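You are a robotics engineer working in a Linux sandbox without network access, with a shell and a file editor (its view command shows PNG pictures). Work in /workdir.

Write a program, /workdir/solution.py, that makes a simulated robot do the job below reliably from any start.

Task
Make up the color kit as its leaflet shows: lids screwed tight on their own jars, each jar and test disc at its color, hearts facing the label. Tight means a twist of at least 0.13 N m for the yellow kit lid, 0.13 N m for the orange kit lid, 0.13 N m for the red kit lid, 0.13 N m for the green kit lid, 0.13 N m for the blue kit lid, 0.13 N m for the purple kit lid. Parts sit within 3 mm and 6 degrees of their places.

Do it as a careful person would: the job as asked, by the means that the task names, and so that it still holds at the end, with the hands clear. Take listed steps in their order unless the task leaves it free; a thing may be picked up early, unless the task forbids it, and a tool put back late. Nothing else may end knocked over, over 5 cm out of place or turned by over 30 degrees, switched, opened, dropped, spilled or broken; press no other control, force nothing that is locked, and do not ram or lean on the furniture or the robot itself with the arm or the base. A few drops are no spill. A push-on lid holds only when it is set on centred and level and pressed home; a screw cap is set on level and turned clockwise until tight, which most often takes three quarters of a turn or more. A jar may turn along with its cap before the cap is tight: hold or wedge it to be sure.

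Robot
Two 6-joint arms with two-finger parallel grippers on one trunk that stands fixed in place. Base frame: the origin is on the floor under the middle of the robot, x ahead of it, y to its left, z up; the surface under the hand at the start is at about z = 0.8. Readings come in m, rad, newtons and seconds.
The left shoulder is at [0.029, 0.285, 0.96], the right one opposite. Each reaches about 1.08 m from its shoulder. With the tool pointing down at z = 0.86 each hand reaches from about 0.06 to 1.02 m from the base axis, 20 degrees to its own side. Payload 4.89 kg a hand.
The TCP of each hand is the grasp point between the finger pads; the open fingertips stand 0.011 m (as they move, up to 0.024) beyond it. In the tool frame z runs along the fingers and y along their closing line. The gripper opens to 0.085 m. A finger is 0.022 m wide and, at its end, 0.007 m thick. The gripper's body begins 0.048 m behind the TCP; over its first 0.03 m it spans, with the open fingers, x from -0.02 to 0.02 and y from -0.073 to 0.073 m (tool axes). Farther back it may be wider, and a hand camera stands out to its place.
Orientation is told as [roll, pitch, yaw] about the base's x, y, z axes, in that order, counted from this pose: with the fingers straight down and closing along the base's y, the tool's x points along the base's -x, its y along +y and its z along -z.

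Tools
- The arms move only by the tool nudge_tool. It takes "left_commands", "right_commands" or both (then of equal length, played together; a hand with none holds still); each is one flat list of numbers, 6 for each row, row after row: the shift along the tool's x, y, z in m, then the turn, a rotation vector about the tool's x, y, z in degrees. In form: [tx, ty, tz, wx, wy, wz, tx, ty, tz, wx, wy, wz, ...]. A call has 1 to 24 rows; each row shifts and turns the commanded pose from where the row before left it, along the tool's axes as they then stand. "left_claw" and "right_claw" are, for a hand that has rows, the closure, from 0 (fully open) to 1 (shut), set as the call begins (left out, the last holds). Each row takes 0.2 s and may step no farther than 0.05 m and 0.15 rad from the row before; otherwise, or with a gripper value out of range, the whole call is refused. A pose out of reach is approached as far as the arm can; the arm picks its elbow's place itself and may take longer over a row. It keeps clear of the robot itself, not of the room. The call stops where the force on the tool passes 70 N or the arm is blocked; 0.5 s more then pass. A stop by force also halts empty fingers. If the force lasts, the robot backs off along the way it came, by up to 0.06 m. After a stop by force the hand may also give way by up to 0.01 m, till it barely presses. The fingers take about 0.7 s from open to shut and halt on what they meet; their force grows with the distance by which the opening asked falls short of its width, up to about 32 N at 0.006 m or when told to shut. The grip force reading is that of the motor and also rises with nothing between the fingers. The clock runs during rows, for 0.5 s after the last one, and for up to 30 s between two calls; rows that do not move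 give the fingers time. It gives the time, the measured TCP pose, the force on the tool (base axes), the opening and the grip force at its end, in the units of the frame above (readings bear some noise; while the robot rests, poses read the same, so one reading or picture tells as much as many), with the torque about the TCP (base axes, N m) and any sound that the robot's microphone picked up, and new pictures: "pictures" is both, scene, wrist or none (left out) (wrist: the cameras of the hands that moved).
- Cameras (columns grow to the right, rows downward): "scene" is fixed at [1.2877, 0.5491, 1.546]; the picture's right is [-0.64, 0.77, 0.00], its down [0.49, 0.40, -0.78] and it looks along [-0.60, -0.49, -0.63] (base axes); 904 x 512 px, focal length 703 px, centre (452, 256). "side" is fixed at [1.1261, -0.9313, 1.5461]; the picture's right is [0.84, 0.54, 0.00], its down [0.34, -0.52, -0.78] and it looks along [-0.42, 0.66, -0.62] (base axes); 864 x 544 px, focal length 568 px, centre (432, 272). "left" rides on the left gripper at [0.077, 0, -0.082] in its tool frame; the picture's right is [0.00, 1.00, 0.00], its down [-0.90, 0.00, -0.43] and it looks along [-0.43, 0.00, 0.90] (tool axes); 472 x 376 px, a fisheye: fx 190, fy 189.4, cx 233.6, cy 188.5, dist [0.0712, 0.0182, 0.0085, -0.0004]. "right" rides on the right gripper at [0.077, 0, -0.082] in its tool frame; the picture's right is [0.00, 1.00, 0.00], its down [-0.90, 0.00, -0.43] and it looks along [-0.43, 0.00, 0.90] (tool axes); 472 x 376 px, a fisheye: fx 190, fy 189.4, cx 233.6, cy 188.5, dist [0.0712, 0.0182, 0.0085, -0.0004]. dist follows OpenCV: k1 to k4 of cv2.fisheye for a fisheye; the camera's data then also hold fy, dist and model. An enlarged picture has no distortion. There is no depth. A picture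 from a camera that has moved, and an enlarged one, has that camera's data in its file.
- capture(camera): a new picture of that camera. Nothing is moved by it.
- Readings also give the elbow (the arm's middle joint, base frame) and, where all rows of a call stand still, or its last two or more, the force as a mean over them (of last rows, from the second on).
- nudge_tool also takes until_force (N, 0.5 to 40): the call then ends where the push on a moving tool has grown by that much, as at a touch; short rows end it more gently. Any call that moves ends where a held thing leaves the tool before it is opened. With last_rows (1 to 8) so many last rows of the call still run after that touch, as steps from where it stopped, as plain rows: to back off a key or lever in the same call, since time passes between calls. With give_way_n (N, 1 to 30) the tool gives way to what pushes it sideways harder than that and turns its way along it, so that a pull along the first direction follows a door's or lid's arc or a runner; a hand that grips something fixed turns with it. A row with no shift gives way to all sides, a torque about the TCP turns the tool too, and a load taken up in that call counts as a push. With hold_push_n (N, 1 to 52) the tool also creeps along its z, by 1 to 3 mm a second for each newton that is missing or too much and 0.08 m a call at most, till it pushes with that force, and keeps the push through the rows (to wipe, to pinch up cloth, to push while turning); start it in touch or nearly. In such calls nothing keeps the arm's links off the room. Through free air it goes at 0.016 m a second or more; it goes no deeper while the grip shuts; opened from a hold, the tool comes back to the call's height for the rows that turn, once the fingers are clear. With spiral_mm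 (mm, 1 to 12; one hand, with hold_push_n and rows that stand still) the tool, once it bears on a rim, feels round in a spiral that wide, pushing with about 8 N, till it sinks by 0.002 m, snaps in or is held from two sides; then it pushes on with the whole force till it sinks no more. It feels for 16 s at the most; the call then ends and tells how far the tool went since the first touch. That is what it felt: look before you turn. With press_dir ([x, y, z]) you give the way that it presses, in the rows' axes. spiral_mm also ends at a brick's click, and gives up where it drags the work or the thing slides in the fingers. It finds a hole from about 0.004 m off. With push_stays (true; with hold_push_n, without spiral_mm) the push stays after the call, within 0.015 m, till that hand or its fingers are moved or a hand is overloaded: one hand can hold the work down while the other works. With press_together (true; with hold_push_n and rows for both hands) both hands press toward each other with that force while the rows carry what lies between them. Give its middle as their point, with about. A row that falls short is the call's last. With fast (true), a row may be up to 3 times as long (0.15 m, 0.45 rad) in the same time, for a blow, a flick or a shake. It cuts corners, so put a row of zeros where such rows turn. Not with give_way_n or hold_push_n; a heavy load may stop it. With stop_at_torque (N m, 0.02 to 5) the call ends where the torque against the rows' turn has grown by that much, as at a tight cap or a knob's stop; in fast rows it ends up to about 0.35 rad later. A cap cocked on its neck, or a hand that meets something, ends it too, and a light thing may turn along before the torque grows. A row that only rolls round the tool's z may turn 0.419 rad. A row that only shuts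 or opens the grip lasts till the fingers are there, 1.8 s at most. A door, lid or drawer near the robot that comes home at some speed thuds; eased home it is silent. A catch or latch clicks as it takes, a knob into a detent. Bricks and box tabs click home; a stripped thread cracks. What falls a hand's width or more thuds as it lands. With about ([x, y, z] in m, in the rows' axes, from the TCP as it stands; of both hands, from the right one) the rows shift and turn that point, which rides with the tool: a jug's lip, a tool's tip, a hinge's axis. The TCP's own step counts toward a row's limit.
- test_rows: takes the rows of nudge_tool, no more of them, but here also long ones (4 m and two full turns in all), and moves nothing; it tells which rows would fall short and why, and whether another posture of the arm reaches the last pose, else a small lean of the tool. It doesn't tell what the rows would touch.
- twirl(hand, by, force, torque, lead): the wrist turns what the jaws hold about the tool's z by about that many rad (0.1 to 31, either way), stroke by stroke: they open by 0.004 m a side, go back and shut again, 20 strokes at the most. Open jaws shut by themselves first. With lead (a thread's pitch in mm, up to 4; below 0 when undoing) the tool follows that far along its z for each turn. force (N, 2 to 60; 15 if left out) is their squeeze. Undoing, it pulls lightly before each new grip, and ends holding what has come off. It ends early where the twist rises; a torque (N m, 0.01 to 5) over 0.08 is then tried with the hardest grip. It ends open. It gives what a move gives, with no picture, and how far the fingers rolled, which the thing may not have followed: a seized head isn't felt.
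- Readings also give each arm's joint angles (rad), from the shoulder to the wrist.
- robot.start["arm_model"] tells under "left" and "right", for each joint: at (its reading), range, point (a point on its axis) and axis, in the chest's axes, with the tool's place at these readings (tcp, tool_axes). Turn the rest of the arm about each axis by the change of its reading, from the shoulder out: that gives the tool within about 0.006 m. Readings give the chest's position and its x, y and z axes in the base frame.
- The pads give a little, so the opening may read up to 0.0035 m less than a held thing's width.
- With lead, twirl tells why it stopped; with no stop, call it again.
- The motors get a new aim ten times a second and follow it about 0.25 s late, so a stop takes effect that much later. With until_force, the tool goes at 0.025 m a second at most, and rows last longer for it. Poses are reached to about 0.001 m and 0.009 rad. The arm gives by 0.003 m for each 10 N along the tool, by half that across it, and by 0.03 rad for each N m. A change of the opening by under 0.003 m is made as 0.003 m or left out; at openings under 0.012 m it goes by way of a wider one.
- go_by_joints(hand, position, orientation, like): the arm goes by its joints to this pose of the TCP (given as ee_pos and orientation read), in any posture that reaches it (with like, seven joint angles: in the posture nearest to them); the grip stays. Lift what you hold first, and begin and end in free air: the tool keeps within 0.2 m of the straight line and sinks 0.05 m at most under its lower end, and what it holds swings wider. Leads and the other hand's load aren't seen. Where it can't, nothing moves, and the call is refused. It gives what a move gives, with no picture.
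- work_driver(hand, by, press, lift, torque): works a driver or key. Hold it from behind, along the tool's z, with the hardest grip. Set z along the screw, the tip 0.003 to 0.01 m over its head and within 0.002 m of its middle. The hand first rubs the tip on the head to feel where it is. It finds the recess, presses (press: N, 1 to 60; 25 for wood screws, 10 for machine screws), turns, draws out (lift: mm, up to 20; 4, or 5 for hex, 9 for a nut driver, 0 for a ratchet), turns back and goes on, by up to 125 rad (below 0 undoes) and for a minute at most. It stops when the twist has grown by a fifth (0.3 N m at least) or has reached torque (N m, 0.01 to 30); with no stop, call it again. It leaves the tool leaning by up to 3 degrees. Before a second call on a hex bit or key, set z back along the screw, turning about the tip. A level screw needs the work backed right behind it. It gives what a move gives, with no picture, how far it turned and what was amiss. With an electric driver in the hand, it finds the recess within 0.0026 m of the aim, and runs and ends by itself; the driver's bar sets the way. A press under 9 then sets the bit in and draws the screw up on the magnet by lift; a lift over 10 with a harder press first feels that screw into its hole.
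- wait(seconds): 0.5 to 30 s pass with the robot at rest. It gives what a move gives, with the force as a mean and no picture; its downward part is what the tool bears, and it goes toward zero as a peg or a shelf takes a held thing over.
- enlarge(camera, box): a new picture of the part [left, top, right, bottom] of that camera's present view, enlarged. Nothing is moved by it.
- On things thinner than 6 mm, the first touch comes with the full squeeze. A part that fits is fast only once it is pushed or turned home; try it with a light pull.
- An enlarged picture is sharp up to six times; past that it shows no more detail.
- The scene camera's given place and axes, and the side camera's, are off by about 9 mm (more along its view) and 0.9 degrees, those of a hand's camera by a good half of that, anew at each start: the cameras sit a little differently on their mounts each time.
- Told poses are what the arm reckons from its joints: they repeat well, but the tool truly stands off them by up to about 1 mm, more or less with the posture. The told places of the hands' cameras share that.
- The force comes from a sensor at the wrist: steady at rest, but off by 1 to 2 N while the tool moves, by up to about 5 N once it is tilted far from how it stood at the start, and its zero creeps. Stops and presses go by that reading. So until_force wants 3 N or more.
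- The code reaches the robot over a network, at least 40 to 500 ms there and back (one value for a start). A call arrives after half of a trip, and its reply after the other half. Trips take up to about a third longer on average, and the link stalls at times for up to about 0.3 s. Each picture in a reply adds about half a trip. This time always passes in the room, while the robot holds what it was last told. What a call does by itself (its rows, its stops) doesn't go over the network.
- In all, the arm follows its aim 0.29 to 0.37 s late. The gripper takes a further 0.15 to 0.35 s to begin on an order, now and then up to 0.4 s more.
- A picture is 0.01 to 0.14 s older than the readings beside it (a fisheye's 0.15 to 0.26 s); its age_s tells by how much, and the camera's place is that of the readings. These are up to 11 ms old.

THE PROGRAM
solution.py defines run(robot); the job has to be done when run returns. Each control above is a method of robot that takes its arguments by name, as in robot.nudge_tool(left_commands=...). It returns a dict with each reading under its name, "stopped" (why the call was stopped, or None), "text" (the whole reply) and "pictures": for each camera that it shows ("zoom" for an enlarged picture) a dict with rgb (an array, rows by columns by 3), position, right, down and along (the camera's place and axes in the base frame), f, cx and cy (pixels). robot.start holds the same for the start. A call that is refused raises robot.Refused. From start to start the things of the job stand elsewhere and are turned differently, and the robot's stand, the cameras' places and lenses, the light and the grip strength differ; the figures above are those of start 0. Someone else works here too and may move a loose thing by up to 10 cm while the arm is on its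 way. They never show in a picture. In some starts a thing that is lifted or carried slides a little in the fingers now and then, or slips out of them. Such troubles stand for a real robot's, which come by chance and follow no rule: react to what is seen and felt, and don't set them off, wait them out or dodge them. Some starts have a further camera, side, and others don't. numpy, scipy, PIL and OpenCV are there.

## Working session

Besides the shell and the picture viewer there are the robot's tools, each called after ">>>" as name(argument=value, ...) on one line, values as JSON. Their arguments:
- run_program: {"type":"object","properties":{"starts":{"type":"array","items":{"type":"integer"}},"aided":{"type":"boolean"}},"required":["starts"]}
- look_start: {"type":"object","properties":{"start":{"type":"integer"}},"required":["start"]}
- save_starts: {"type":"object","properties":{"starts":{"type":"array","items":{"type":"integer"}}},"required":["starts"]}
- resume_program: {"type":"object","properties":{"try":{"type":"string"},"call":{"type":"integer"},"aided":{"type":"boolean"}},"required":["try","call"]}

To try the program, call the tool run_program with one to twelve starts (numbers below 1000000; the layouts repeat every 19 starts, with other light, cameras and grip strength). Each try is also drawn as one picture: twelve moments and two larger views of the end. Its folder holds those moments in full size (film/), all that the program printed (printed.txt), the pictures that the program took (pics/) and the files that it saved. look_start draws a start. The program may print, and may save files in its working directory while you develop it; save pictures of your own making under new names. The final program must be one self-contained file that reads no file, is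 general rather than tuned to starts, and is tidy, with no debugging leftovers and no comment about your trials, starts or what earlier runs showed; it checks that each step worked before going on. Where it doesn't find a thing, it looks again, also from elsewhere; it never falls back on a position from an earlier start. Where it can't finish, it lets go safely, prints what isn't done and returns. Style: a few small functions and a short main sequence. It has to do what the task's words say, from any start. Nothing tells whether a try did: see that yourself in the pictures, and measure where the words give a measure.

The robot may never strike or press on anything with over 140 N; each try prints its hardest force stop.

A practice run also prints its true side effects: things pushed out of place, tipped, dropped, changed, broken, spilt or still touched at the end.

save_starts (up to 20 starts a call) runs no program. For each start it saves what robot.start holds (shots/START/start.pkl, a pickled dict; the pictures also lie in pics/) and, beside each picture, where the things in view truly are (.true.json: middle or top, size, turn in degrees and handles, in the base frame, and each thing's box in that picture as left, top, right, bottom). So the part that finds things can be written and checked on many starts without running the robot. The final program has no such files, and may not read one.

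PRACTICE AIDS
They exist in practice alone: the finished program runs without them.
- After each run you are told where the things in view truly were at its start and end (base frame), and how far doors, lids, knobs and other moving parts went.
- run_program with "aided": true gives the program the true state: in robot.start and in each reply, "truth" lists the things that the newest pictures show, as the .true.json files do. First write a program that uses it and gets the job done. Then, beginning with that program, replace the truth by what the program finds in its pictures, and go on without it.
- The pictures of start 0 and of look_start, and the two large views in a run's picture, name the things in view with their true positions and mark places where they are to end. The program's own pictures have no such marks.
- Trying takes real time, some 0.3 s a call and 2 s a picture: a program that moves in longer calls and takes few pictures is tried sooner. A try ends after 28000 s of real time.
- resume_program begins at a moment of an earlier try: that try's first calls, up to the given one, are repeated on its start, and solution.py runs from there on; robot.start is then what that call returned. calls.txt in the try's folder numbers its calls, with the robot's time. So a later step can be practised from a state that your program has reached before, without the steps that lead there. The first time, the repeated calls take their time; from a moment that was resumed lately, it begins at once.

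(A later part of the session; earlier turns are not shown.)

```bash
cd /workdir; wc -l dev/p1.py dev/p2.py dev/p3.py dev/hooks.py; cat dev/p1.py
```

```text
  338 dev/p1.py
  295 dev/p2.py
  228 dev/p3.py
   72 dev/hooks.py
  933 total
"""Makes up the color kit as its leaflet shows: jars, lids, test discs, graphite block and bottle.

The hand cameras are calibrated on the rack's labels. Each part is then found, measured, carried
to its place and checked there; a part that is not in its place is found and placed again.
"""
import itertools
from collections import namedtuple

import cv2
import numpy as np
from scipy.optimize import least_squares
from scipy.spatial.distance import cdist
from scipy.spatial.transform import Rotation

UP = np.array([0.0, 0.0, 1.0])
LEVEL = np.eye(3)
TOOL_DOWN = np.diag([-1.0, 1.0, -1.0])
CAMERA_ON_HAND = np.array([-0.077, 0.0, 0.082])
FULL_OPENING = 0.085
TABLE_TOP = 0.8
CARRY_HEIGHT = 0.93
TIGHTENING_TWIST = 0.2
ATTEMPTS = 3

# Where a hand goes to look for parts: ahead of the rack, to its left, and the height.
LOOKOUTS = [(0.07, 0.25, 1.05), (0.0, 0.15, 1.08), (-0.05, -0.2, 1.0), (0.08, -0.21, 1.1)]

# Hue from, hue to (degrees) and least saturation of each color, in the leaflet's order.
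HUES = {'purple': (262, 325, 0.2), 'blue': (214, 245, 0.3), 'green': (85, 155, 0.22),
        'red': (-14, 13, 0.45), 'orange': (20, 39, 0.56), 'yellow': (42, 68, 0.4)}

# The rack's frame lies in the middle of its top; x points from a label to its jar.
RACK_TOP = TABLE_TOP + 0.021
RACK_HALF = np.array([0.085, 0.116])
POCKETS = {'purple': (-0.025, -0.028), 'blue': (-0.025, 0.028), 'green': (-0.025, 0.084),
           'red': (0.054, -0.028), 'orange': (0.054, 0.028), 'yellow': (0.054, 0.084)}
LABELS = {color: np.array([x - 0.048, y, 0.0]) for color, (x, y) in POCKETS.items()}


class Trouble(Exception):
    """A step did not work out."""


# ---------------------------------------------------------------- geometry

class Frame(namedtuple('Frame', 'centre axes')):
    """Where a thing is: its middle, and its axes as columns."""

    def point(self, local):
        return self.centre + np.asarray(local) @ self.axes.T

    def local(self, points):
        return (points - self.centre) @ self.axes

    def carry(self, inner):
        return Frame(self.point(inner.centre), self.axes @ inner.axes)

    def inverse(self):
        return Frame(-self.centre @ self.axes, self.axes.T)

    def shifted(self, shift):
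        return Frame(self.centre + shift, self.axes)

    def at_height(self, z):
        return self.shifted((z - self.centre[2]) * UP)

    @property
    def axis(self):
        return self.axes[:, 2]

    @property
    def lean(self):
        return lean_to(self.axis)

    @property
    def tilt(self):
        return np.linalg.norm(self.lean)

    @property
    def yaw(self):
        x, y, _ = turn(-self.lean) @ self.axes[:, 0]
        return np.arctan2(y, x)


def unit(vector):
    return vector / np.linalg.norm(vector)


def turn(rotvec):
    return Rotation.from_rotvec(rotvec).as_matrix()


def heading(angle):
    return np.array([np.cos(angle), np.sin(angle), 0.0])


def wrap(angle, period=2 * np.pi):
    return (angle + period / 2) % period - period / 2


def lean_to(axis):
    """The shortest rotation vector that takes the vertical to this axis."""
    normal = np.cross(UP, axis)
    return normal / max(np.linalg.norm(normal), 1e-9) * np.arccos(np.clip(axis[2], -1, 1))


def pose(place, yaw=0.0, lean=(0.0, 0.0, 0.0)):
    return Frame(np.asarray(place, float), turn(lean) @ turn(yaw * UP))


def facing(axis, toward):
    """Axes with z along this axis and x turned toward that direction."""
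    y = unit(np.cross(axis, toward))
    return np.c_[np.cross(y, axis), y, axis]


def level_grid(centre, half, step):
    x, y = (np.arange(-h, h, step) for h in half)
    return centre + x[:, None, None] * LEVEL[0] + y[None, :, None] * LEVEL[1]


# ---------------------------------------------------------------- outlines
# An outline lists pieces: a color (None for the part's own), and rows of a point and its outward direction.

def arc(radius, z, first, last, outward=None):
    angles = np.radians(np.arange(first, last + 1, 7))
    ring = np.c_[np.cos(angles), np.sin(angles), 0 * angles]
    return np.c_[ring * radius + z * UP, ring if outward is None else np.tile(outward, (len(ring), 1))]


def edge(first, last, outward):
    return np.c_[np.linspace(first, last, 10), np.tile(outward, (10, 1))]


def flanks(radius, low, high):
    return np.vstack([edge((0, s * radius, low), (0, s * radius, high), (0, s, 0)) for s in (-1, 1)])


def rectangle(centre, x, y):
    rows = [edge((s * x, -0.8 * y, 0), (s * x, 0.8 * y, 0), (s, 0, 0)) for s in (-1, 1)]
    rows += [edge((-0.8 * x, s * y, 0), (0.8 * x, s * y, 0), (0, s, 0)) for s in (-1, 1)]
    return np.vstack(rows) + np.r_[centre, 0, 0, 0]


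def heart():
    """Both borders of the line that is printed on a disc, with the line as their outside."""
    t = np.radians(np.r_[24:146:5, -24:-146:-5])
    line = 0.000445 * np.c_[0 * t, 16 * np.sin(t) ** 3,
                            13 * np.cos(t) - 5 * np.cos(2 * t) - 2 * np.cos(3 * t) - np.cos(4 * t)]
    across = np.vstack([np.cross(np.gradient(half, axis=0), LEVEL[0]) for half in np.split(line, 2)])
    across /= np.linalg.norm(across, axis=1, keepdims=True)
    return np.vstack([np.c_[line + (0.001, 0, -0.00085) - 0.0005 * s * across, s * across] for s in (-1, 1)])


LABEL_OUTLINE = [(None, rectangle((0, -0.011, 0), 0.006, 0.011)), ('white', rectangle((0, 0.011, 0), 0.006, 0.011))]


# ---------------------------------------------------------------- pictures

class View:
    """A hand camera's picture, white-balanced, with the camera's corrected place."""

    def __init__(self, picture, gains, mount):
        self.data = picture
        self.rgb = np.clip(picture['rgb'] * (gains / 255), 0, 1).astype(np.float32)
        self.remount(mount)

    def remount(self, mount):
        told = np.array([self.data[k] for k in ('right', 'down', 'along')]).T
        self.eye = Frame(self.data['position'] + told @ mount[:3], told @ turn(mount[3:]))
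        return self

    def project(self, points):
        lens, seen = self.data, self.eye.local(points)
        if 'dist' in lens:
            off_axis = np.maximum(np.hypot(seen[..., 0], seen[..., 1]), 1e-9)
            angle = np.arctan2(off_axis, seen[..., 2])
            scale = angle * np.polyval(np.r_[lens['dist'][::-1], 1], angle ** 2) / off_axis
        else:
            scale = 1 / np.maximum(seen[..., 2], 1e-3)
        focus, middle = (lens['f'], lens.get('fy', lens['f'])), (lens['cx'] - 0.5, lens['cy'] - 0.5)
        return seen[..., :2] * scale[..., None] * focus + middle

    def pixels_per_metre(self, points):
        return self.data['f'] / self.eye.local(points)[..., 2]

    def sample(self, points):
        return pixels_at(self.rgb, self.project(points))


def pixels_at(image, uv):
    return cv2.remap(image, uv.astype(np.float32), None, cv2.INTER_LINEAR)


def white_balance(picture):
    """Channel gains that make the table, the commonest near-neutral surface, gray."""
    points = level_grid((0.72, 0.1, TABLE_TOP), (0.28, 0.5), 0.004)
    rgb = cv2.blur(View(picture, np.ones(3), np.zeros(6)).sample(points), (2, 2)).reshape(-1, 3)
    chroma = np.log(rgb[(rgb.min(1) > 0.2) & (rgb.max(1) < 0.96)])
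    chroma -= chroma.mean(1, keepdims=True)
    gray = np.zeros(3)
    for radius in (0.3, 0.15, 0.1, 0.06, 0.04):
        near = np.linalg.norm(chroma - gray, axis=1) < radius
        if near.any():
            gray = np.median(chroma[near], 0)
    return np.exp(-gray)


def color_mask(rgb, color):
    hue, saturation, value = cv2.split(cv2.cvtColor(rgb, cv2.COLOR_RGB2HSV))
    if color == 'white':
        return (saturation < 0.22) & (value > 0.35)
    if color == 'graphite':
        return (saturation * value < 0.09) & (value < 0.36) & (value > 0)
    low, high, least = HUES[color]
    bright = value > (0.4 if color in ('orange', 'yellow') else 0.15)
    return ((hue - low) % 360 < high - low) & (saturation > least) & bright


def patches(mask, points, least, most):
    """Frames, with y along their length, of the mask's patches whose (width, length) in mm lies in this range."""
    count, labels, stats, _ = cv2.connectedComponentsWithStats(mask.astype(np.uint8))
    for number in range(1, count):
        if stats[number, cv2.CC_STAT_AREA] > 30:
            inside = points[labels == number]
            frame = Frame(inside.mean(0), facing(UP, np.r_[np.linalg.eigh(np.cov(inside[:, :2].T))[1][:, 0], 0]))
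            size = 1000 * np.ptp(frame.local(inside)[:, :2], axis=0)
            if np.all(size > least) and np.all(size < most):
                yield frame


def outline_samples(view, outline, color, guess):
    """A function that gives, for changes of the guess, the pixels just inside and outside the outline."""
    layers = [(cv2.GaussianBlur(np.dstack([view.rgb, color_mask(view.rgb, shade or color)]), (0, 0), 0.8), rows)
              for shade, rows in outline]
    scale = view.pixels_per_metre(guess.centre)

    def samples(changes, gap):
        centres, axes = guess.centre + changes[:, None, :3], (guess.axes @ turn(changes[:, 3:])).transpose(0, 2, 1)
        for image, rows in layers:
            uv = view.project(centres + rows[:, :3] @ axes)
            out = view.project(centres + (rows[:, :3] + 1e-4 * rows[:, 3:]) @ axes) - uv
            out *= max(gap * scale, 1.0) / (np.linalg.norm(out, axis=-1, keepdims=True) + 1e-9)
            yield pixels_at(image, uv - out), pixels_at(image, uv + out)
    return samples


def likeness(inner, outer):
    """Near 1 where the inside is evenly of the wanted color and the outside is not."""
    shade = inner[..., :3].mean(1, keepdims=True)
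    near, far = (np.linalg.norm(side[..., :3] - shade, axis=-1) for side in (inner, outer))
    return ((far - near) / (far + near + 0.08) * inner[..., 3]).mean(1)


def contrast(inner, outer):
    return np.sqrt(np.linalg.norm((inner - outer)[..., :3], axis=-1)).mean(1)


def fit_outline(view, outline, color, guess, spread, count=300):
    """The frame near the guess in which the outline best follows the picture, and each piece's score (0 to 1).

    A cross-entropy search over shift and turn, from coarse color regions down to sharp edges.
    """
    samples = outline_samples(view, outline, color, guess)
    random, mean, cover = np.random.default_rng(0), np.zeros(6), np.diag(np.square(spread))
    for measure, gaps in ((likeness, np.geomspace(0.0025, 0.0004, 28)), (contrast, [0.0003] * 14)):
        for gap in gaps:
            changes = random.multivariate_normal(mean, cover, count, check_valid='ignore')
            scores = np.mean([measure(*pair) for pair in samples(changes, gap)], 0)
            scores -= 0.001 * np.square(changes / np.maximum(spread, 1e-6)).sum(1)
            best = changes[np.argsort(-scores)[:count // 8]]
            cover, mean = (cover + (best - mean).T @ (best - mean) / len(best)) / 2, best.mean(0)
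        cover *= 9
    scores = [likeness(*pair)[0] for pair in samples(mean[None], 0.0006)]
    return Frame(guess.centre + mean[:3], guess.axes @ turn(mean[3:])), scores


# ---------------------------------------------------------------- the rack

def rack_at(x, y, yaw):
    return pose((x, y, RACK_TOP), yaw)


def spot_rack(view):
    """The rack's rough frame, from the pattern that the colored halves of its labels make."""
    points = level_grid((0.62, 0.0, RACK_TOP), (0.3, 0.4), 0.001)
    rgb = view.sample(points)
    found = {c: [complex(*p.centre[:2]) for p in patches(color_mask(rgb, c), points, (4, 10), (19, 31))]
             for c in LABELS}
    model = {c: complex(x, y - 0.011) for c, (x, y, _) in LABELS.items()}
    best = []
    for a, b in itertools.combinations(LABELS, 2):
        for p, q in itertools.product(found[a], found[b]):
            spin = (q - p) / (model[b] - model[a])
            if abs(abs(spin) - 1) < 0.08:
                pairs = [(model[c], r) for c in LABELS for r in found[c]
                         if abs(p + spin * (model[c] - model[a]) - r) < 0.006]
                best = max(best, pairs, key=len)
    if len(best) < 4:
        return None
    model, seen = np.array(best).T
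    yaw = np.angle(np.vdot(model - model.mean(), seen - seen.mean()))
    centre = seen.mean() - np.exp(1j * yaw) * model.mean()
    return rack_at(centre.real, centre.imag, yaw)


def read_labels(view, rack):
    """Pixels of the middles of those labels that show clearly near their places on this rack."""
    marks = {}
    for color, place in LABELS.items():
        guess = Frame(rack.point(place), rack.axes)
        label, scores = fit_outline(view, LABEL_OUTLINE, color, guess, [0.002, 0.002, 0.001, 0, 0, 0.01], 120)
        if min(scores) > 0.3:
            marks[color] = view.project(label.centre)
    return marks


def label_errors(view, rack, marks):
    """How far the seen labels lie from the rack's, in mm."""
    points = rack.point([LABELS[color] for color in marks])
    return ((view.project(points) - list(marks.values())) * 1000 / view.pixels_per_metre(points)[:, None]).ravel()


def fit_rack(view, rack, marks):
    fit = least_squares(lambda x: label_errors(view, rack_at(*x), marks), [*rack.centre[:2], rack.yaw],
                        loss='soft_l1', f_scale=0.3, x_scale=0.01)
    return rack_at(*fit.x)


def fit_mount(sightings, rack):
    """The camera's true seat on the hand, from pictures of the labels, and the misfit in mm."""
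    def errors(x):
        seen = [label_errors(view.remount(x[3:]), rack_at(*x[:3]), marks) for view, marks in sightings]
        return np.concatenate(seen + [x[3:6] / 0.05, x[6:] / 0.1])

    fit = least_squares(errors, np.r_[rack.centre[:2], rack.yaw, np.zeros(6)],
                        loss='soft_l1', f_scale=0.3, x_scale=0.01)
    return fit.x[3:], np.sqrt(np.mean(fit.fun ** 2))
```

```bash
cd /workdir; cat dev/p2.py
```

```text
def off_rack(rack, points):
    """How far these points lie beside the rack."""
    return np.linalg.norm(np.maximum(np.abs(rack.local(points)[..., :2]) - RACK_HALF, 0), axis=-1)


# ---------------------------------------------------------------- the parts

def grip(tips, width, yaw=180, pitch=0, roll=0):
    """The hand in a part's frame, with its fingertips at this point. They swing on an arc as they shut."""
    reach = np.sqrt(0.0575 ** 2 - (width / 2 - 0.0055) ** 2) - 0.0335
    axes = turn(np.radians(yaw) * UP) @ turn(np.radians([roll, pitch, 0]))
    return Frame(tips + reach * axes[:, 2], axes)


class Part:
    """A part of the kit. Its z is its axis; its x points to the eye and, in the rack, to the label."""
    spread = (0.004, 0.004, 0.0015, 0.15, 0.15, 0.01)
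    least_score, margin, play = 0.4, 0.04, 0.015
    shows_in_hand = True

    def __init__(self, color):
        self.color, self.grasps, self.done = color, 0, False

    def __str__(self):
        return f'{self.color} {type(self).__name__.lower()}'

    def seat(self, rack):
        return rack.carry(pose(self.seat_offset + np.r_[POCKETS[self.color], 0], np.pi))

    def guesses(self, patch, eye):
        """The frames in which the part may stand to make this patch of color."""
        return [self.seen_from(pose(patch.centre).at_height(self.rest_height), eye)]

    def seen_from(self, frame, eye):
        return Frame(frame.centre, facing(frame.axis, eye - frame.centre))

    def is_it(self, view, frame):
        return True

    def colored(self, view, points):
        return color_mask(view.sample(points), self.color)

    def view_yaw(self, frame, side):
        return 0.0

    def stances(self, frame, side):
        """Frames of the part to lay the grip on, the preferred ones first."""
        yaws = sorted(np.radians(np.arange(-45, 135, 15)) * side, key=abs)
        return [pose(frame.centre, yaw + np.pi, frame.lean) for yaw in yaws]

    def sits(self, frame, seat):
        shift = seat.local(frame.centre)
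        return np.hypot(*shift[:2]) < 0.0025 and abs(shift[2]) < 0.004 and frame.tilt < np.radians(5)


class Jar(Part):
    outline = [(None, np.vstack([arc(0.0157, 0.0022, 110, 250), arc(0.0163, 0.014, -56, 56)]))]
    rest_height, patch_height, patch_size = 0.818, 0.824, ((22, 26), (46, 58))
    least_score = 0.22
    seat_offset = np.array([0, 0, 0.007])
    width = 0.037
    grip = grip((0, 0, -0.0016), width)

    def is_it(self, view, frame):
        return self.colored(view, frame.point(level_grid(0.008 * UP, (0.005, 0.005), 0.0005))).mean() > 0.7


class Lid(Part):
    outline = [(None, arc(0.0163, 0.005, 0, 359))]
    rest_height, patch_height, patch_size = 0.809, 0.814, ((22, 26), (46, 58))
    seat_offset = np.array([0, 0, 0.0214])
    width = 0.038
    grip = grip((0, 0, -0.0032), width)

    def is_it(self, view, frame):
        return self.colored(view, frame.point(level_grid(0.005 * UP, (0.005, 0.005), 0.0005))).mean() < 0.5


class Disc(Part):
    outline = [(None, arc(0.01587, 0.001, -10, 190)[:, [2, 0, 1, 5, 3, 4]]), (None, heart())]
    rest_height, patch_height, patch_size = 0.826, 0.831, ((2, 20), (36, 44))
    spread = (0.004, 0.004, 0.001, 0.04, 0.04, 0.1)
    least_score, play, shows_in_hand = 0.28, 0.012, False
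    seat_offset = np.array([-0.037, 0, 0.006])
    width = 0.002
    grip = grip((0, 0, 0.002), width, yaw=90)

    def guesses(self, patch, eye):
        return [self.seen_from(patch.at_height(self.rest_height), eye)]

    def seen_from(self, frame, eye):
        return frame if frame.local(eye)[0] > 0 else frame.carry(pose(np.zeros(3), np.pi))

    def view_yaw(self, frame, side):
        return frame.yaw + np.pi

    def stances(self, frame, side):
        return [pose(frame.point((0, 0, -0.015)) + 0.015 * UP, frame.yaw)]

    def sits(self, frame, seat):
        return np.linalg.norm(frame.centre - seat.centre) < 0.004 and abs(wrap(frame.yaw - seat.yaw)) < 0.1


class Block(Part):
    outline = [(None, rectangle((0, 0, 0.006), 0.0347, 0.0058))]
    rest_height, patch_height, patch_size = 0.812, 0.815, ((7, 58), (34, 100))
    spread = (0.004, 0.004, 0.001, 0.02, 0.02, 0.1)
    margin, shows_in_hand = 0.055, False
    width = 0.012
    grip = grip((-0.013, 0, 0.0015), width, pitch=15, roll=-7)

    def seat(self, rack):
        return rack.carry(pose((-0.030, -0.0881, 0.003), np.pi))

    def guesses(self, patch, eye):
        return [pose(patch.centre, patch.yaw + np.pi / 2).at_height(self.rest_height)]

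    def seen_from(self, frame, eye):
        return frame

    def view_yaw(self, frame, side):
        return side * np.pi / 2

    def stances(self, frame, side):
        return [pose(frame.centre, wrap(frame.yaw, np.pi) + np.pi)]

    def sits(self, frame, seat):
        return super().sits(frame, seat) and abs(wrap(frame.yaw - seat.yaw, np.pi)) < 0.08


class Bottle(Part):
    outline = [(None, np.vstack([flanks(0.0139, -0.022, 0.004), arc(0.0135, -0.0283, -49, 49, -UP)])),
               (None, arc(0.0122, 0.016, -49, 49, UP)), ('white', arc(0.0114, 0.0283, 110, 250))]
    rest_height, patch_height, patch_size = 0.833, 0.824, ((12, 22), (40, 75))
    spread = (0.005, 0.005, 0.002, 0.15, 0.15, 0.01)
    margin = 0.05
    width = 0.0276
    grip = grip((0, 0, -0.006), width, pitch=-30)

    def seat(self, rack):
        return rack.carry(pose((0.0478, -0.0878, 0.018), np.pi))

    def view_yaw(self, frame, side):
        return side * np.pi / 2

    def stances(self, frame, side):
        return [pose(frame.centre, side * yaw + np.pi, frame.lean) for yaw in np.radians([40, 55, 25])]


def candidates(view, rack, part):
    """Patches of the part's color and size that the camera sees fairly steeply, the nearest first."""
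    points = level_grid(rack.at_height(part.patch_height).centre, (0.22, 0.55), 0.001)
    mask = cv2.morphologyEx(part.colored(view, points).astype(np.uint8), cv2.MORPH_CLOSE, np.ones((3, 3)))
    cv2.drawContours(mask, cv2.findContours(mask, cv2.RETR_EXTERNAL, cv2.CHAIN_APPROX_SIMPLE)[0], -1, 1, -1)
    found = [(np.linalg.norm((patch.centre - view.eye.centre)[:2]), patch)
             for patch in patches(mask, points, *part.patch_size)]
    return [patch for distance, patch in sorted(found, key=lambda pair: pair[0]) if distance < 0.32]


def clutter(view, rack, frame):
    """Points of the things that stand round a part."""
    points = level_grid(frame.at_height(RACK_TOP).centre, (0.09, 0.09), 0.003)
    rgb = view.sample(points)
    taken = np.any([color_mask(rgb, color) for color in [*HUES, 'graphite']], 0) | (off_rack(rack, points) == 0)
    return points[taken & (np.linalg.norm((points - frame.centre)[..., :2], axis=-1) > 0.032)]


def rank_grasps(part, frame, side, obstacles):
    """Poses of the hand on the part, by the room for the fingers and by how level they close."""
    def merit(hand):
        fingers = hand.point([(x, y, -0.02) for x in (-0.011, 0.011) for y in (-0.034, 0.034)])
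        room = cdist(fingers[:, :2], obstacles[:, :2]).min(initial=0.025)
        return round(room - 0.1 * abs(hand.axes[2, 1]), 2)

    return sorted((stance.carry(part.grip) for stance in part.stances(frame, side)), key=merit, reverse=True)


# ---------------------------------------------------------------- an arm

def hand_in(readings, side):
    """The hand's frame: at the grasp point, with z up the wrist and y along the fingers' closing line."""
    axes = Rotation.from_euler('xyz', readings[f'{side}_orientation']).as_matrix()
    return Frame(np.array(readings[f'{side}_ee_pos']), axes)


class Arm:
    """One arm with its gripper and camera."""

    def __init__(self, robot, side, readings):
        self.robot, self.side, self.readings = robot, side, readings
        self.sign = 1 if side == 'left' else -1
        self.base = np.array(robot.start['arm_model'][side]['point'][0][:2])
        self.first_picture, self.first_hand = robot.start['pictures'][side], hand_in(robot.start, side)
        self.gains, self.mount = white_balance(self.first_picture), np.zeros(6)

    def call(self, tool, **args):
        reply = getattr(self.robot, tool)(**args)
        self.readings.update(reply)
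        return reply

    def read(self, name):
        return np.array(self.readings[f'{self.side}_{name}'])

    @property
    def hand(self):
        return hand_in(self.readings, self.side)

    @property
    def middle_yaw(self):
        """The hand's yaw with the wrist in the middle of its range."""
        return -self.sign * self.read('joint angles')[0]

    def play(self, rows, opening=None, **options):
        """Runs rows, in as many calls as they need; returns why they were stopped, or None."""
        if opening is not None:
            options[f'{self.side}_claw'] = float(np.clip(1 - opening / FULL_OPENING, 0, 1))
        for first in range(0, len(rows), 24):
            options[f'{self.side}_commands'] = np.ravel(rows[first:first + 24]).astype(float).tolist()
            stopped = self.call('nudge_tool', **options)['stopped']
            if stopped:
                return stopped
        return None

    def rows_through(self, legs, swing):
        """Rows that take the hand through (pose, step length) legs without overwinding the wrist."""
        def numbers(frame, near):
            return np.r_[frame.centre, near + wrap(frame.yaw - near), frame.lean]

        rows, axes = [], self.hand.axes @ TOOL_DOWN
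        last = numbers(self.hand, self.middle_yaw + self.sign * self.read('joint angles')[6])
        for goal, step in legs:
            change = numbers(goal, self.middle_yaw) - last
            length = max(np.linalg.norm(change[:3]) / step, (abs(change[3]) + np.linalg.norm(change[4:])) / swing)
            count = max(1, int(np.ceil(length)))
            for _ in range(count):
                last = last + change / count
                ahead = pose(last[:3], last[3], last[4:]).axes @ TOOL_DOWN
                rows.append(np.r_[axes.T @ change[:3] / count, Rotation.from_matrix(axes.T @ ahead).as_rotvec(True)])
                axes = ahead
        return rows

    def move(self, goal, opening=None):
        """Goes straight to a pose through free air."""
        for _ in range(2):
            rows = self.rows_through([(goal, 0.045)], 0.3) + [np.zeros(6)]
            stopped = self.play(rows, opening, fast=bool(np.linalg.norm(np.array(rows)[:, 3:], axis=1).max() > 8.5))
            if not stopped:
                return
            if 'left the tool' not in stopped:
                break
        raise Trouble(f'the {self.side} arm was stopped: {stopped}')

    def feel(self, *legs):
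        """Goes slowly through (pose, step length) legs; tells whether the hand touched something."""
        return bool(self.play(self.rows_through(legs, 0.1), until_force=4))

    def feel_in(self):
        """Feels round on a rim until the held part sinks, then eases the push."""
        down = self.hand.axes[2] @ -TOOL_DOWN
        self.play([np.zeros(6)] * 2, hold_push_n=8, spiral_mm=3, press_dir=down.tolist())
        self.play([np.r_[-0.002 * down, 0, 0, 0]])

    def set_fingers(self, opening):
        self.play([np.zeros(6)], opening)

    def rise(self, height):
        if self.hand.centre[2] < height - 0.01:
            self.move(self.hand.at_height(height))

    def travel(self, goal, opening=None):
        """Goes to a pose over the things on the table."""
        self.rise(goal.centre[2])
        if self.hand.centre[2] > goal.centre[2] + 0.06:
            self.move(goal.at_height(self.hand.centre[2]), opening)
        self.move(goal, opening)

    def park(self):
        self.travel(pose((0.42, self.sign * 0.48, 1.15)))

    def look(self):
        return View(self.call('capture', camera=self.side)['pictures'][self.side], self.gains, self.mount)

    def zoom(self, points, margin):
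        """An enlarged picture that holds these points and a margin round them."""
        lens, ride = dict(self.first_picture), self.hand.axes @ self.first_hand.axes.T
        lens.update({k: ride @ lens[k] for k in ('right', 'down', 'along')}, position=self.hand.point(CAMERA_ON_HAND))
        points = np.reshape(points, (-1, 3))
        uv = View(lens, self.gains, self.mount).project(points)
        pad = margin * lens['f'] / np.linalg.norm(points.mean(0) - lens['position'])
        size = np.array(lens['rgb'].shape[1::-1])
        box = np.r_[np.clip(uv.min(0) - pad, 0, size - 40), np.clip(uv.max(0) + pad, 40, size)]
        reply = self.call('enlarge', camera=self.side, box=box.round().astype(int).tolist())
        return View(reply['pictures']['zoom'], self.gains, self.mount)
```

```bash
cd /workdir; cat dev/p3.py; cat dev/hooks.py; cat dev/build.sh
```

```text
# ---------------------------------------------------------------- the job

class Job:
    """The two arms, of which one works at a time, and what is known of the rack."""

    def __init__(self, robot):
        readings = dict(robot.start)
        self.arms = {side: Arm(robot, side, readings) for side in ('left', 'right')}
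        self.arm, self.rack = None, None
        self.lookouts = list(LOOKOUTS)

    def use(self, side):
        """Hands the table over to this arm."""
        arm = self.arms[side]
        if arm is not self.arm:
            self.arms['right' if side == 'left' else 'left'].park()
            self.arm = arm
        return arm

    def labels(self):
        return self.rack.point(list(LABELS.values()))

    def search_rack(self):
        """Finds the rack roughly, from where the hand is or else from higher up."""
        for x, y in (None, None), (0.65, 0.0), (0.55, 0.12), (0.75, -0.1), (0.5, -0.1):
            if x is not None:
                self.arm.travel(pose((x, y, 1.1)))
            rack = spot_rack(self.arm.look())
            if rack:
                self.rack = rack
                return
        raise Trouble('the rack is not in sight')

    def calibrate(self):
        """Learns how the working arm's camera sits on its hand, from five views of the labels."""
        for _ in range(4):
            self.search_rack()
            sightings = []
            for yaw, y, z in (0, 0, 1.02), (np.pi / 2, 0, 0.9), (0, 0.07, 0.92), (0, -0.07, 0.92), (-np.pi / 2, 0, 0.9):
                self.arm.travel(pose(self.labels().mean(0) + 0.047 * heading(yaw) + (0, y, 0), yaw).at_height(z))
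                view = self.arm.zoom(self.labels(), 0.035)
                self.rack = spot_rack(view) or self.rack
                sightings.append((view, read_labels(view, self.rack)))
            if all(len(marks) >= 4 for _, marks in sightings):
                mount, misfit = fit_mount(sightings, self.rack)
                if misfit < 0.3:
                    self.arm.mount = mount
                    return
        raise Trouble(f'the {self.arm.side} camera could not be calibrated')

    def read_rack(self):
        """Measures the rack exactly, from where no jar or disc hides its labels."""
        for z in CARRY_HEIGHT, CARRY_HEIGHT, 0.98, 1.04:
            self.arm.travel(self.rack.carry(pose((0.037, 0.028, z - RACK_TOP))))
            view = self.arm.zoom(self.labels(), 0.035)
            marks = read_labels(view, self.rack)
            if len(marks) >= 3:
                self.rack = fit_rack(view, self.rack, marks)
                if np.abs(label_errors(view, self.rack, marks)).mean() < 0.4:
                    return
            self.search_rack()
        raise Trouble('the labels of the rack cannot be read')

    def sight(self, part, guesses):
        """The frame near one of these guesses that fits an enlarged picture best, and its score; 1 or more is good."""
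        view = self.arm.zoom(guesses[0].centre, part.margin)
        fits = [fit_outline(view, part.outline, part.color, part.seen_from(guess, view.eye.centre), spread)
                for guess in guesses for spread in (part.spread, np.multiply(part.spread, (1, 1, 1, 0.1, 0.1, 1)))]
        return max(((frame, part.is_it(view, frame) * np.mean(scores) / part.least_score) for frame, scores in fits),
                   key=lambda fit: fit[1])

    def side_of(self, frame):
        return 1 if frame.centre[1] > self.rack.centre[1] or not off_rack(self.rack, frame.centre) else -1

    def inspect(self, part, guess):
        """Measures a part from close by."""
        yaw = part.view_yaw(guess, self.side_of(guess))
        self.arm.travel(pose(guess.centre - 0.045 * heading(yaw) + 0.085 * UP, yaw), opening=0.07)
        frame, score = self.sight(part, [guess])
        return frame if score > 1 else None

    def search(self, part):
        """The part's rough frame and the clutter round it, from the first lookout that shows it."""
        for x, y, z in list(self.lookouts):
            arm = self.use('left' if y > 0 else 'right')
            arm.travel(pose(self.rack.centre + (x, y, 0)).at_height(z), opening=FULL_OPENING)
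            view = arm.look()
            fits = [self.sight(part, part.guesses(patch, view.eye.centre))
                    for patch in candidates(view, self.rack, part)[:5]]
            frame, score = max(fits, key=lambda fit: fit[1], default=(None, 0))
            if score > 1:
                self.lookouts.sort(key=lambda other: abs(other[1] - y))
                return frame, clutter(view, self.rack, frame)
        raise Trouble('not found')

    def pick(self, part):
        """Finds a part and lifts it with the arm that has the shorter way; returns the hand's pose at the grasp."""
        rough, obstacles = self.search(part)
        ends = [rough.centre[:2], part.seat(self.rack).centre[:2]]
        arm = self.use(min(self.arms.values(), key=lambda arm: cdist([arm.base], ends).max()).side)
        frame = self.inspect(part, rough)
        if not frame:
            raise Trouble('gone from where it was seen')
        grasps = rank_grasps(part, frame, self.side_of(frame), obstacles)
        grasp = grasps[2 * part.grasps % len(grasps)]
        part.grasps += 1
        above = grasp.shifted(0.055 * grasp.axis)
        arm.move(above, opening=part.width + part.play)
        if arm.feel((above, 0.004), (grasp, 0.004)) and np.linalg.norm(arm.hand.centre - grasp.centre) > 0.002:
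            raise Trouble('the fingers met something')
        arm.set_fingers(0)
        arm.move(arm.hand.shifted(0.04 * UP))
        self.check_hold(part)
        return grasp

    def check_hold(self, part):
        width = self.arm.read('gripper_width')
        if not max(part.width - 0.004, 0.0005) < width < part.width + 0.003:
            raise Trouble('not in the fingers')

    def insert(self, part):
        """Lowers the held part into its seat; tells whether it went all the way down."""
        arm, held = self.arm, part.grip
        self.read_rack()
        seat = part.seat(self.rack)
        arm.move(seat.carry(held).shifted(0.04 * UP))
        self.check_hold(part)
        if part.shows_in_hand:
            frame, score = self.sight(part, [arm.hand.carry(held.inverse())])
            if score > 0.6:
                held = part.seen_from(frame, arm.hand.point(CAMERA_ON_HAND)).inverse().carry(arm.hand)
        goal = seat.carry(held)
        arm.feel(*[(goal.shifted(z * UP), step) for z, step in ((0.036, 0.004), (0.012, 0.004), (-0.006, 0.002))])
        if arm.hand.centre[2] > goal.centre[2] + 0.002:
            arm.feel_in()
        return arm.hand.centre[2] < goal.centre[2] + 0.0025

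    def let_go(self, part):
        self.arm.set_fingers(part.width + 0.009)
        self.arm.move(self.arm.hand.shifted(0.045 * self.arm.hand.axis))

    def put(self, part):
        """Takes a part to its seat; one that will not go in is set back."""
        grasp = self.pick(part)
        for _ in range(3):
            if self.insert(part):
                return self.let_go(part)
        self.arm.travel(grasp.at_height(CARRY_HEIGHT))
        self.arm.feel((grasp, 0.004))
        self.let_go(part)
        raise Trouble('it does not go into its place')

    def seated(self, part):
        """The part's frame if it sits in its place."""
        self.read_rack()
        seat = part.seat(self.rack)
        frame = self.inspect(part, seat)
        return frame if frame and part.sits(frame, seat) else None

    def stroke(self, frame, press):
        """Turns a lid clockwise under the fingertips, whose push also holds the jar; tells whether it is tight."""
        arm = self.arm
        top = pose(frame.point((0, 0, 0.029)), arm.middle_yaw + np.radians(162))
        arm.move(top.shifted(0.012 * UP), opening=0.024)
        if not arm.feel((top.shifted(0.008 * UP), 0.004), (top.shifted(-0.008 * UP), 0.002)):
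            raise Trouble('the lid is gone')
        arm.play([np.zeros(6)] * 6, hold_push_n=press)
        stopped = arm.play([(0, 0, 0, 0, 0, 18)] * 18, hold_push_n=press, stop_at_torque=TIGHTENING_TWIST)
        arm.play([(0, 0, -0.025, 0, 0, 0)] * 2)
        return 'torque' in (stopped or '')

    def screw(self, lid):
        """Screws a lid down until two strokes in a row end at the tightening twist."""
        stops = 0
        for press in 25, 40, 40, 40, 40, 40:
            frame = self.seated(lid)
            if not frame:
                raise Trouble('not on its jar')
            stops = stops + 1 if self.stroke(frame, press) else 0
            if stops > 1 and frame.centre[2] < lid.seat(self.rack).centre[2] - 0.001:
                return
        raise Trouble('it does not get tight')

    def make(self, part):
        """Puts a part in its place and checks it there, trying again where a step fails."""
        for _ in range(ATTEMPTS):
            try:
                if not (part.grasps and self.seated(part)):
                    self.put(part)
                if isinstance(part, Lid):
                    self.screw(part)
                if not self.seated(part):
                    raise Trouble('not in its place')
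                part.done = True
                return
            except Trouble as trouble:
                print(f'{part}: {trouble}')
                self.arm.set_fingers(part.width + part.play)
                self.arm.rise(CARRY_HEIGHT)

    def make_all(self, parts):
        """Makes the parts that are not done, then checks all again but the jars, for which their lids vouch."""
        for part in parts:
            lacks_jar = isinstance(part, Lid) and not any(
                isinstance(jar, Jar) and jar.color == part.color and jar.done for jar in parts)
            if not part.done and not lacks_jar:
                self.make(part)
        for part in parts:
            part.done = part.done and (isinstance(part, Jar) or bool(self.seated(part)))


def run(robot):
    job = Job(robot)
    parts = [kind(color) for kind in (Jar, Lid, Disc) for color in HUES] + [Block('graphite'), Bottle('green')]
    try:
        for side in 'right', 'left':
            job.use(side)
            job.calibrate()
        for _ in range(2):
            if not all(part.done for part in parts):
                job.make_all(parts)
        job.arm.park()
    except (Trouble, robot.Refused) as trouble:
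        print(trouble)
    undone = ', '.join(str(part) for part in parts if not part.done)
    print(f'Not done: {undone}.' if undone else 'The kit is made up.')


# ======== development hooks
import time, pickle, json
T0=time.time(); N=[0]; NP=[0]; LAST={}
np.set_printoptions(suppress=True,linewidth=250)
def fr(f): return '%s y%.1f t%.1f'%((np.array(f.centre)*1000).round(1).tolist(),np.degrees(f.yaw),np.degrees(f.tilt))
def rl(f): return 'roll %.1f lean %.1f'%tuple(np.degrees(f.lean@turn(f.yaw*UP))[:2])
LOG=open('log.txt','w')
def log(*a): print('[%d]'%N[0],*a,file=LOG,flush=True)
_print=print
def print(*a,**k):
    _print(*a,**k)
    if 'file' not in k: _print('[%d] !!'%N[0],*a,file=LOG,flush=True)
_call=Arm.call
def call(self,tool,**args):
    r=_call(self,tool,**args); N[0]+=1; h=self.side
    if tool in('capture','enlarge'):
        pic=list(r['pictures'].values())[0]; NP[0]=N[0]
        cv2.imwrite('p%04d.png'%N[0],pic['rgb'][:,:,::-1])
        pickle.dump(dict(pic={k:v for k,v in pic.items() if k!='rgb'},gains=self.gains,mount=self.mount,side=h,rack=tuple(LAST['job'].rack or ()),readings={k:v for k,v in self.readings.items() if k not in('pictures','arm_model')}),open('p%04d.pkl'%N[0],'wb'))
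        for k in [k for k in LAST if k!='job']: del LAST[k]
        for t in r.get('truth',[]): LAST[t['name']]=t
    else:
        opts={k:v for k,v in args.items() if k in('until_force','hold_push_n','stop_at_torque','spiral_mm')}
        extra=[x[:110] for x in r['text'].split('\n') if x and not x.startswith(('left_','right_','left j','right j','chest','clock','stopped'))]
        if tool=='wait': pass
        elif opts or r['stopped'] or extra or len(args.get(h+'_commands',[]))==6 and h+'_claw' in args:
            log('   ',h[0],list(opts.values()),fr(self.hand),'F',r[h+'_force'],'Tz',r[h+'_torque'][2],'w',r[h+'_gripper_width'],(r['stopped'] or '').replace('stopped in ','').replace(h+' hand','').replace('the force on the tool changed','F')[:40],extra or '')
    return r
Arm.call=call
_fit=fit_outline
def fit_outline(view,outline,color,guess,spread,count=300):
    f,s=_fit(view,outline,color,guess,spread,count)
    if 0: log('    fit',color,fr(f),np.round(s,2),'d',((f.centre-guess.centre)*1000).round(1))
    return f,s
_mount=fit_mount
def fit_mount(s,r):
    m,e=_mount(s,r); log('mount',m.round(4),round(e,2),[len(k) for _,k in s]); return m,e
def tname(part):
    k=type(part).__name__
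    return {'Jar':'%s kit jar','Lid':'%s kit lid','Disc':'%s test disc','Block':'%s block','Bottle':'%s kit bottle'}[k]%part.color
def wrapm(name):
    f=getattr(Job,name)
    def g(self,*a,**k):
        LAST['job']=self
        if name=='make':
            log('==',a[0],'clock',self.arm.readings['clock'],'real %.0f'%(time.time()-T0))
            json.dump(dict(part=str(a[0]),rack=[*self.rack.centre[:2],self.rack.yaw],arm=self.arm.side,arms={s:[x.gains.tolist(),x.mount.tolist()] for s,x in self.arms.items()}),open('state%04d.json'%N[0],'w'))
        r=f(self,*a,**k)
        if name=='read_rack':
            t=LAST.get('color kit rack'); log('  rack',fr(self.rack),t and (t['centre'],t['yaw']))
        if name=='sight':
            t=LAST.get(tname(a[0])); log('  sight %.1f'%r[1],fr(r[0]),rl(r[0]) if isinstance(a[0],Disc) else '',t and ('true',(np.array(t['centre'])*1000).round().tolist(),t['yaw'],t.get('tilt')) or '')
        if name=='seated': log('  seated',a[0],bool(r),r and (a[0].seat(self.rack).local(r.centre)*1000).round(1))
        if name in('insert','stroke'): log('  '+name,r)
        if name in('pick','insert') and isinstance(a[0],Disc) and LAST.get('color kit rack') or name=='pick' and isinstance(a[0],Disc) and tname(a[0]) in LAST:
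            self.arm.zoom(self.arm.hand.point((0,0,-0.027)),0.04); t=LAST.get(tname(a[0])); log('  DISC after',name,t and ((np.array(t['centre'])*1000).round().tolist(),t['yaw'],t['tilt']))
        return r
    setattr(Job,name,g)
for n in('make','read_rack','sight','seated','insert','stroke','calibrate','pick'): wrapm(n)
def restore(robot,state,first):
    for s in('left','right'):
        robot.start.setdefault('pictures',{})
    job=Job.__new__(Job); readings=dict(robot.start); job.arms={}; LAST['job']=job
    for s in('left','right'):
        a=Arm.__new__(Arm); a.robot,a.side,a.readings=robot,s,readings; a.sign=1 if s=='left' else -1
        a.base=np.array([0.06,0.42*a.sign]); a.gains,a.mount=map(np.array,state['arms'][s]); job.arms[s]=a
        a.first_picture=robot.capture(camera=s)['pictures'][s]; a.first_hand=hand_in(readings,s); N[0]+=1
    N[0]+=first
    job.arm=job.arms[state['arm']]; job.rack=rack_at(*state['rack']); job.lookouts=list(LOOKOUTS)
    return job
#!/bin/bash
# build.sh [extra files] -> solution.py
cd /workdir; cat dev/p1.py dev/p2.py dev/p3.py "$@" > solution.py; python3 -c "import ast;ast.parse(open('solution.py').read())"; wc -l solution.py
```

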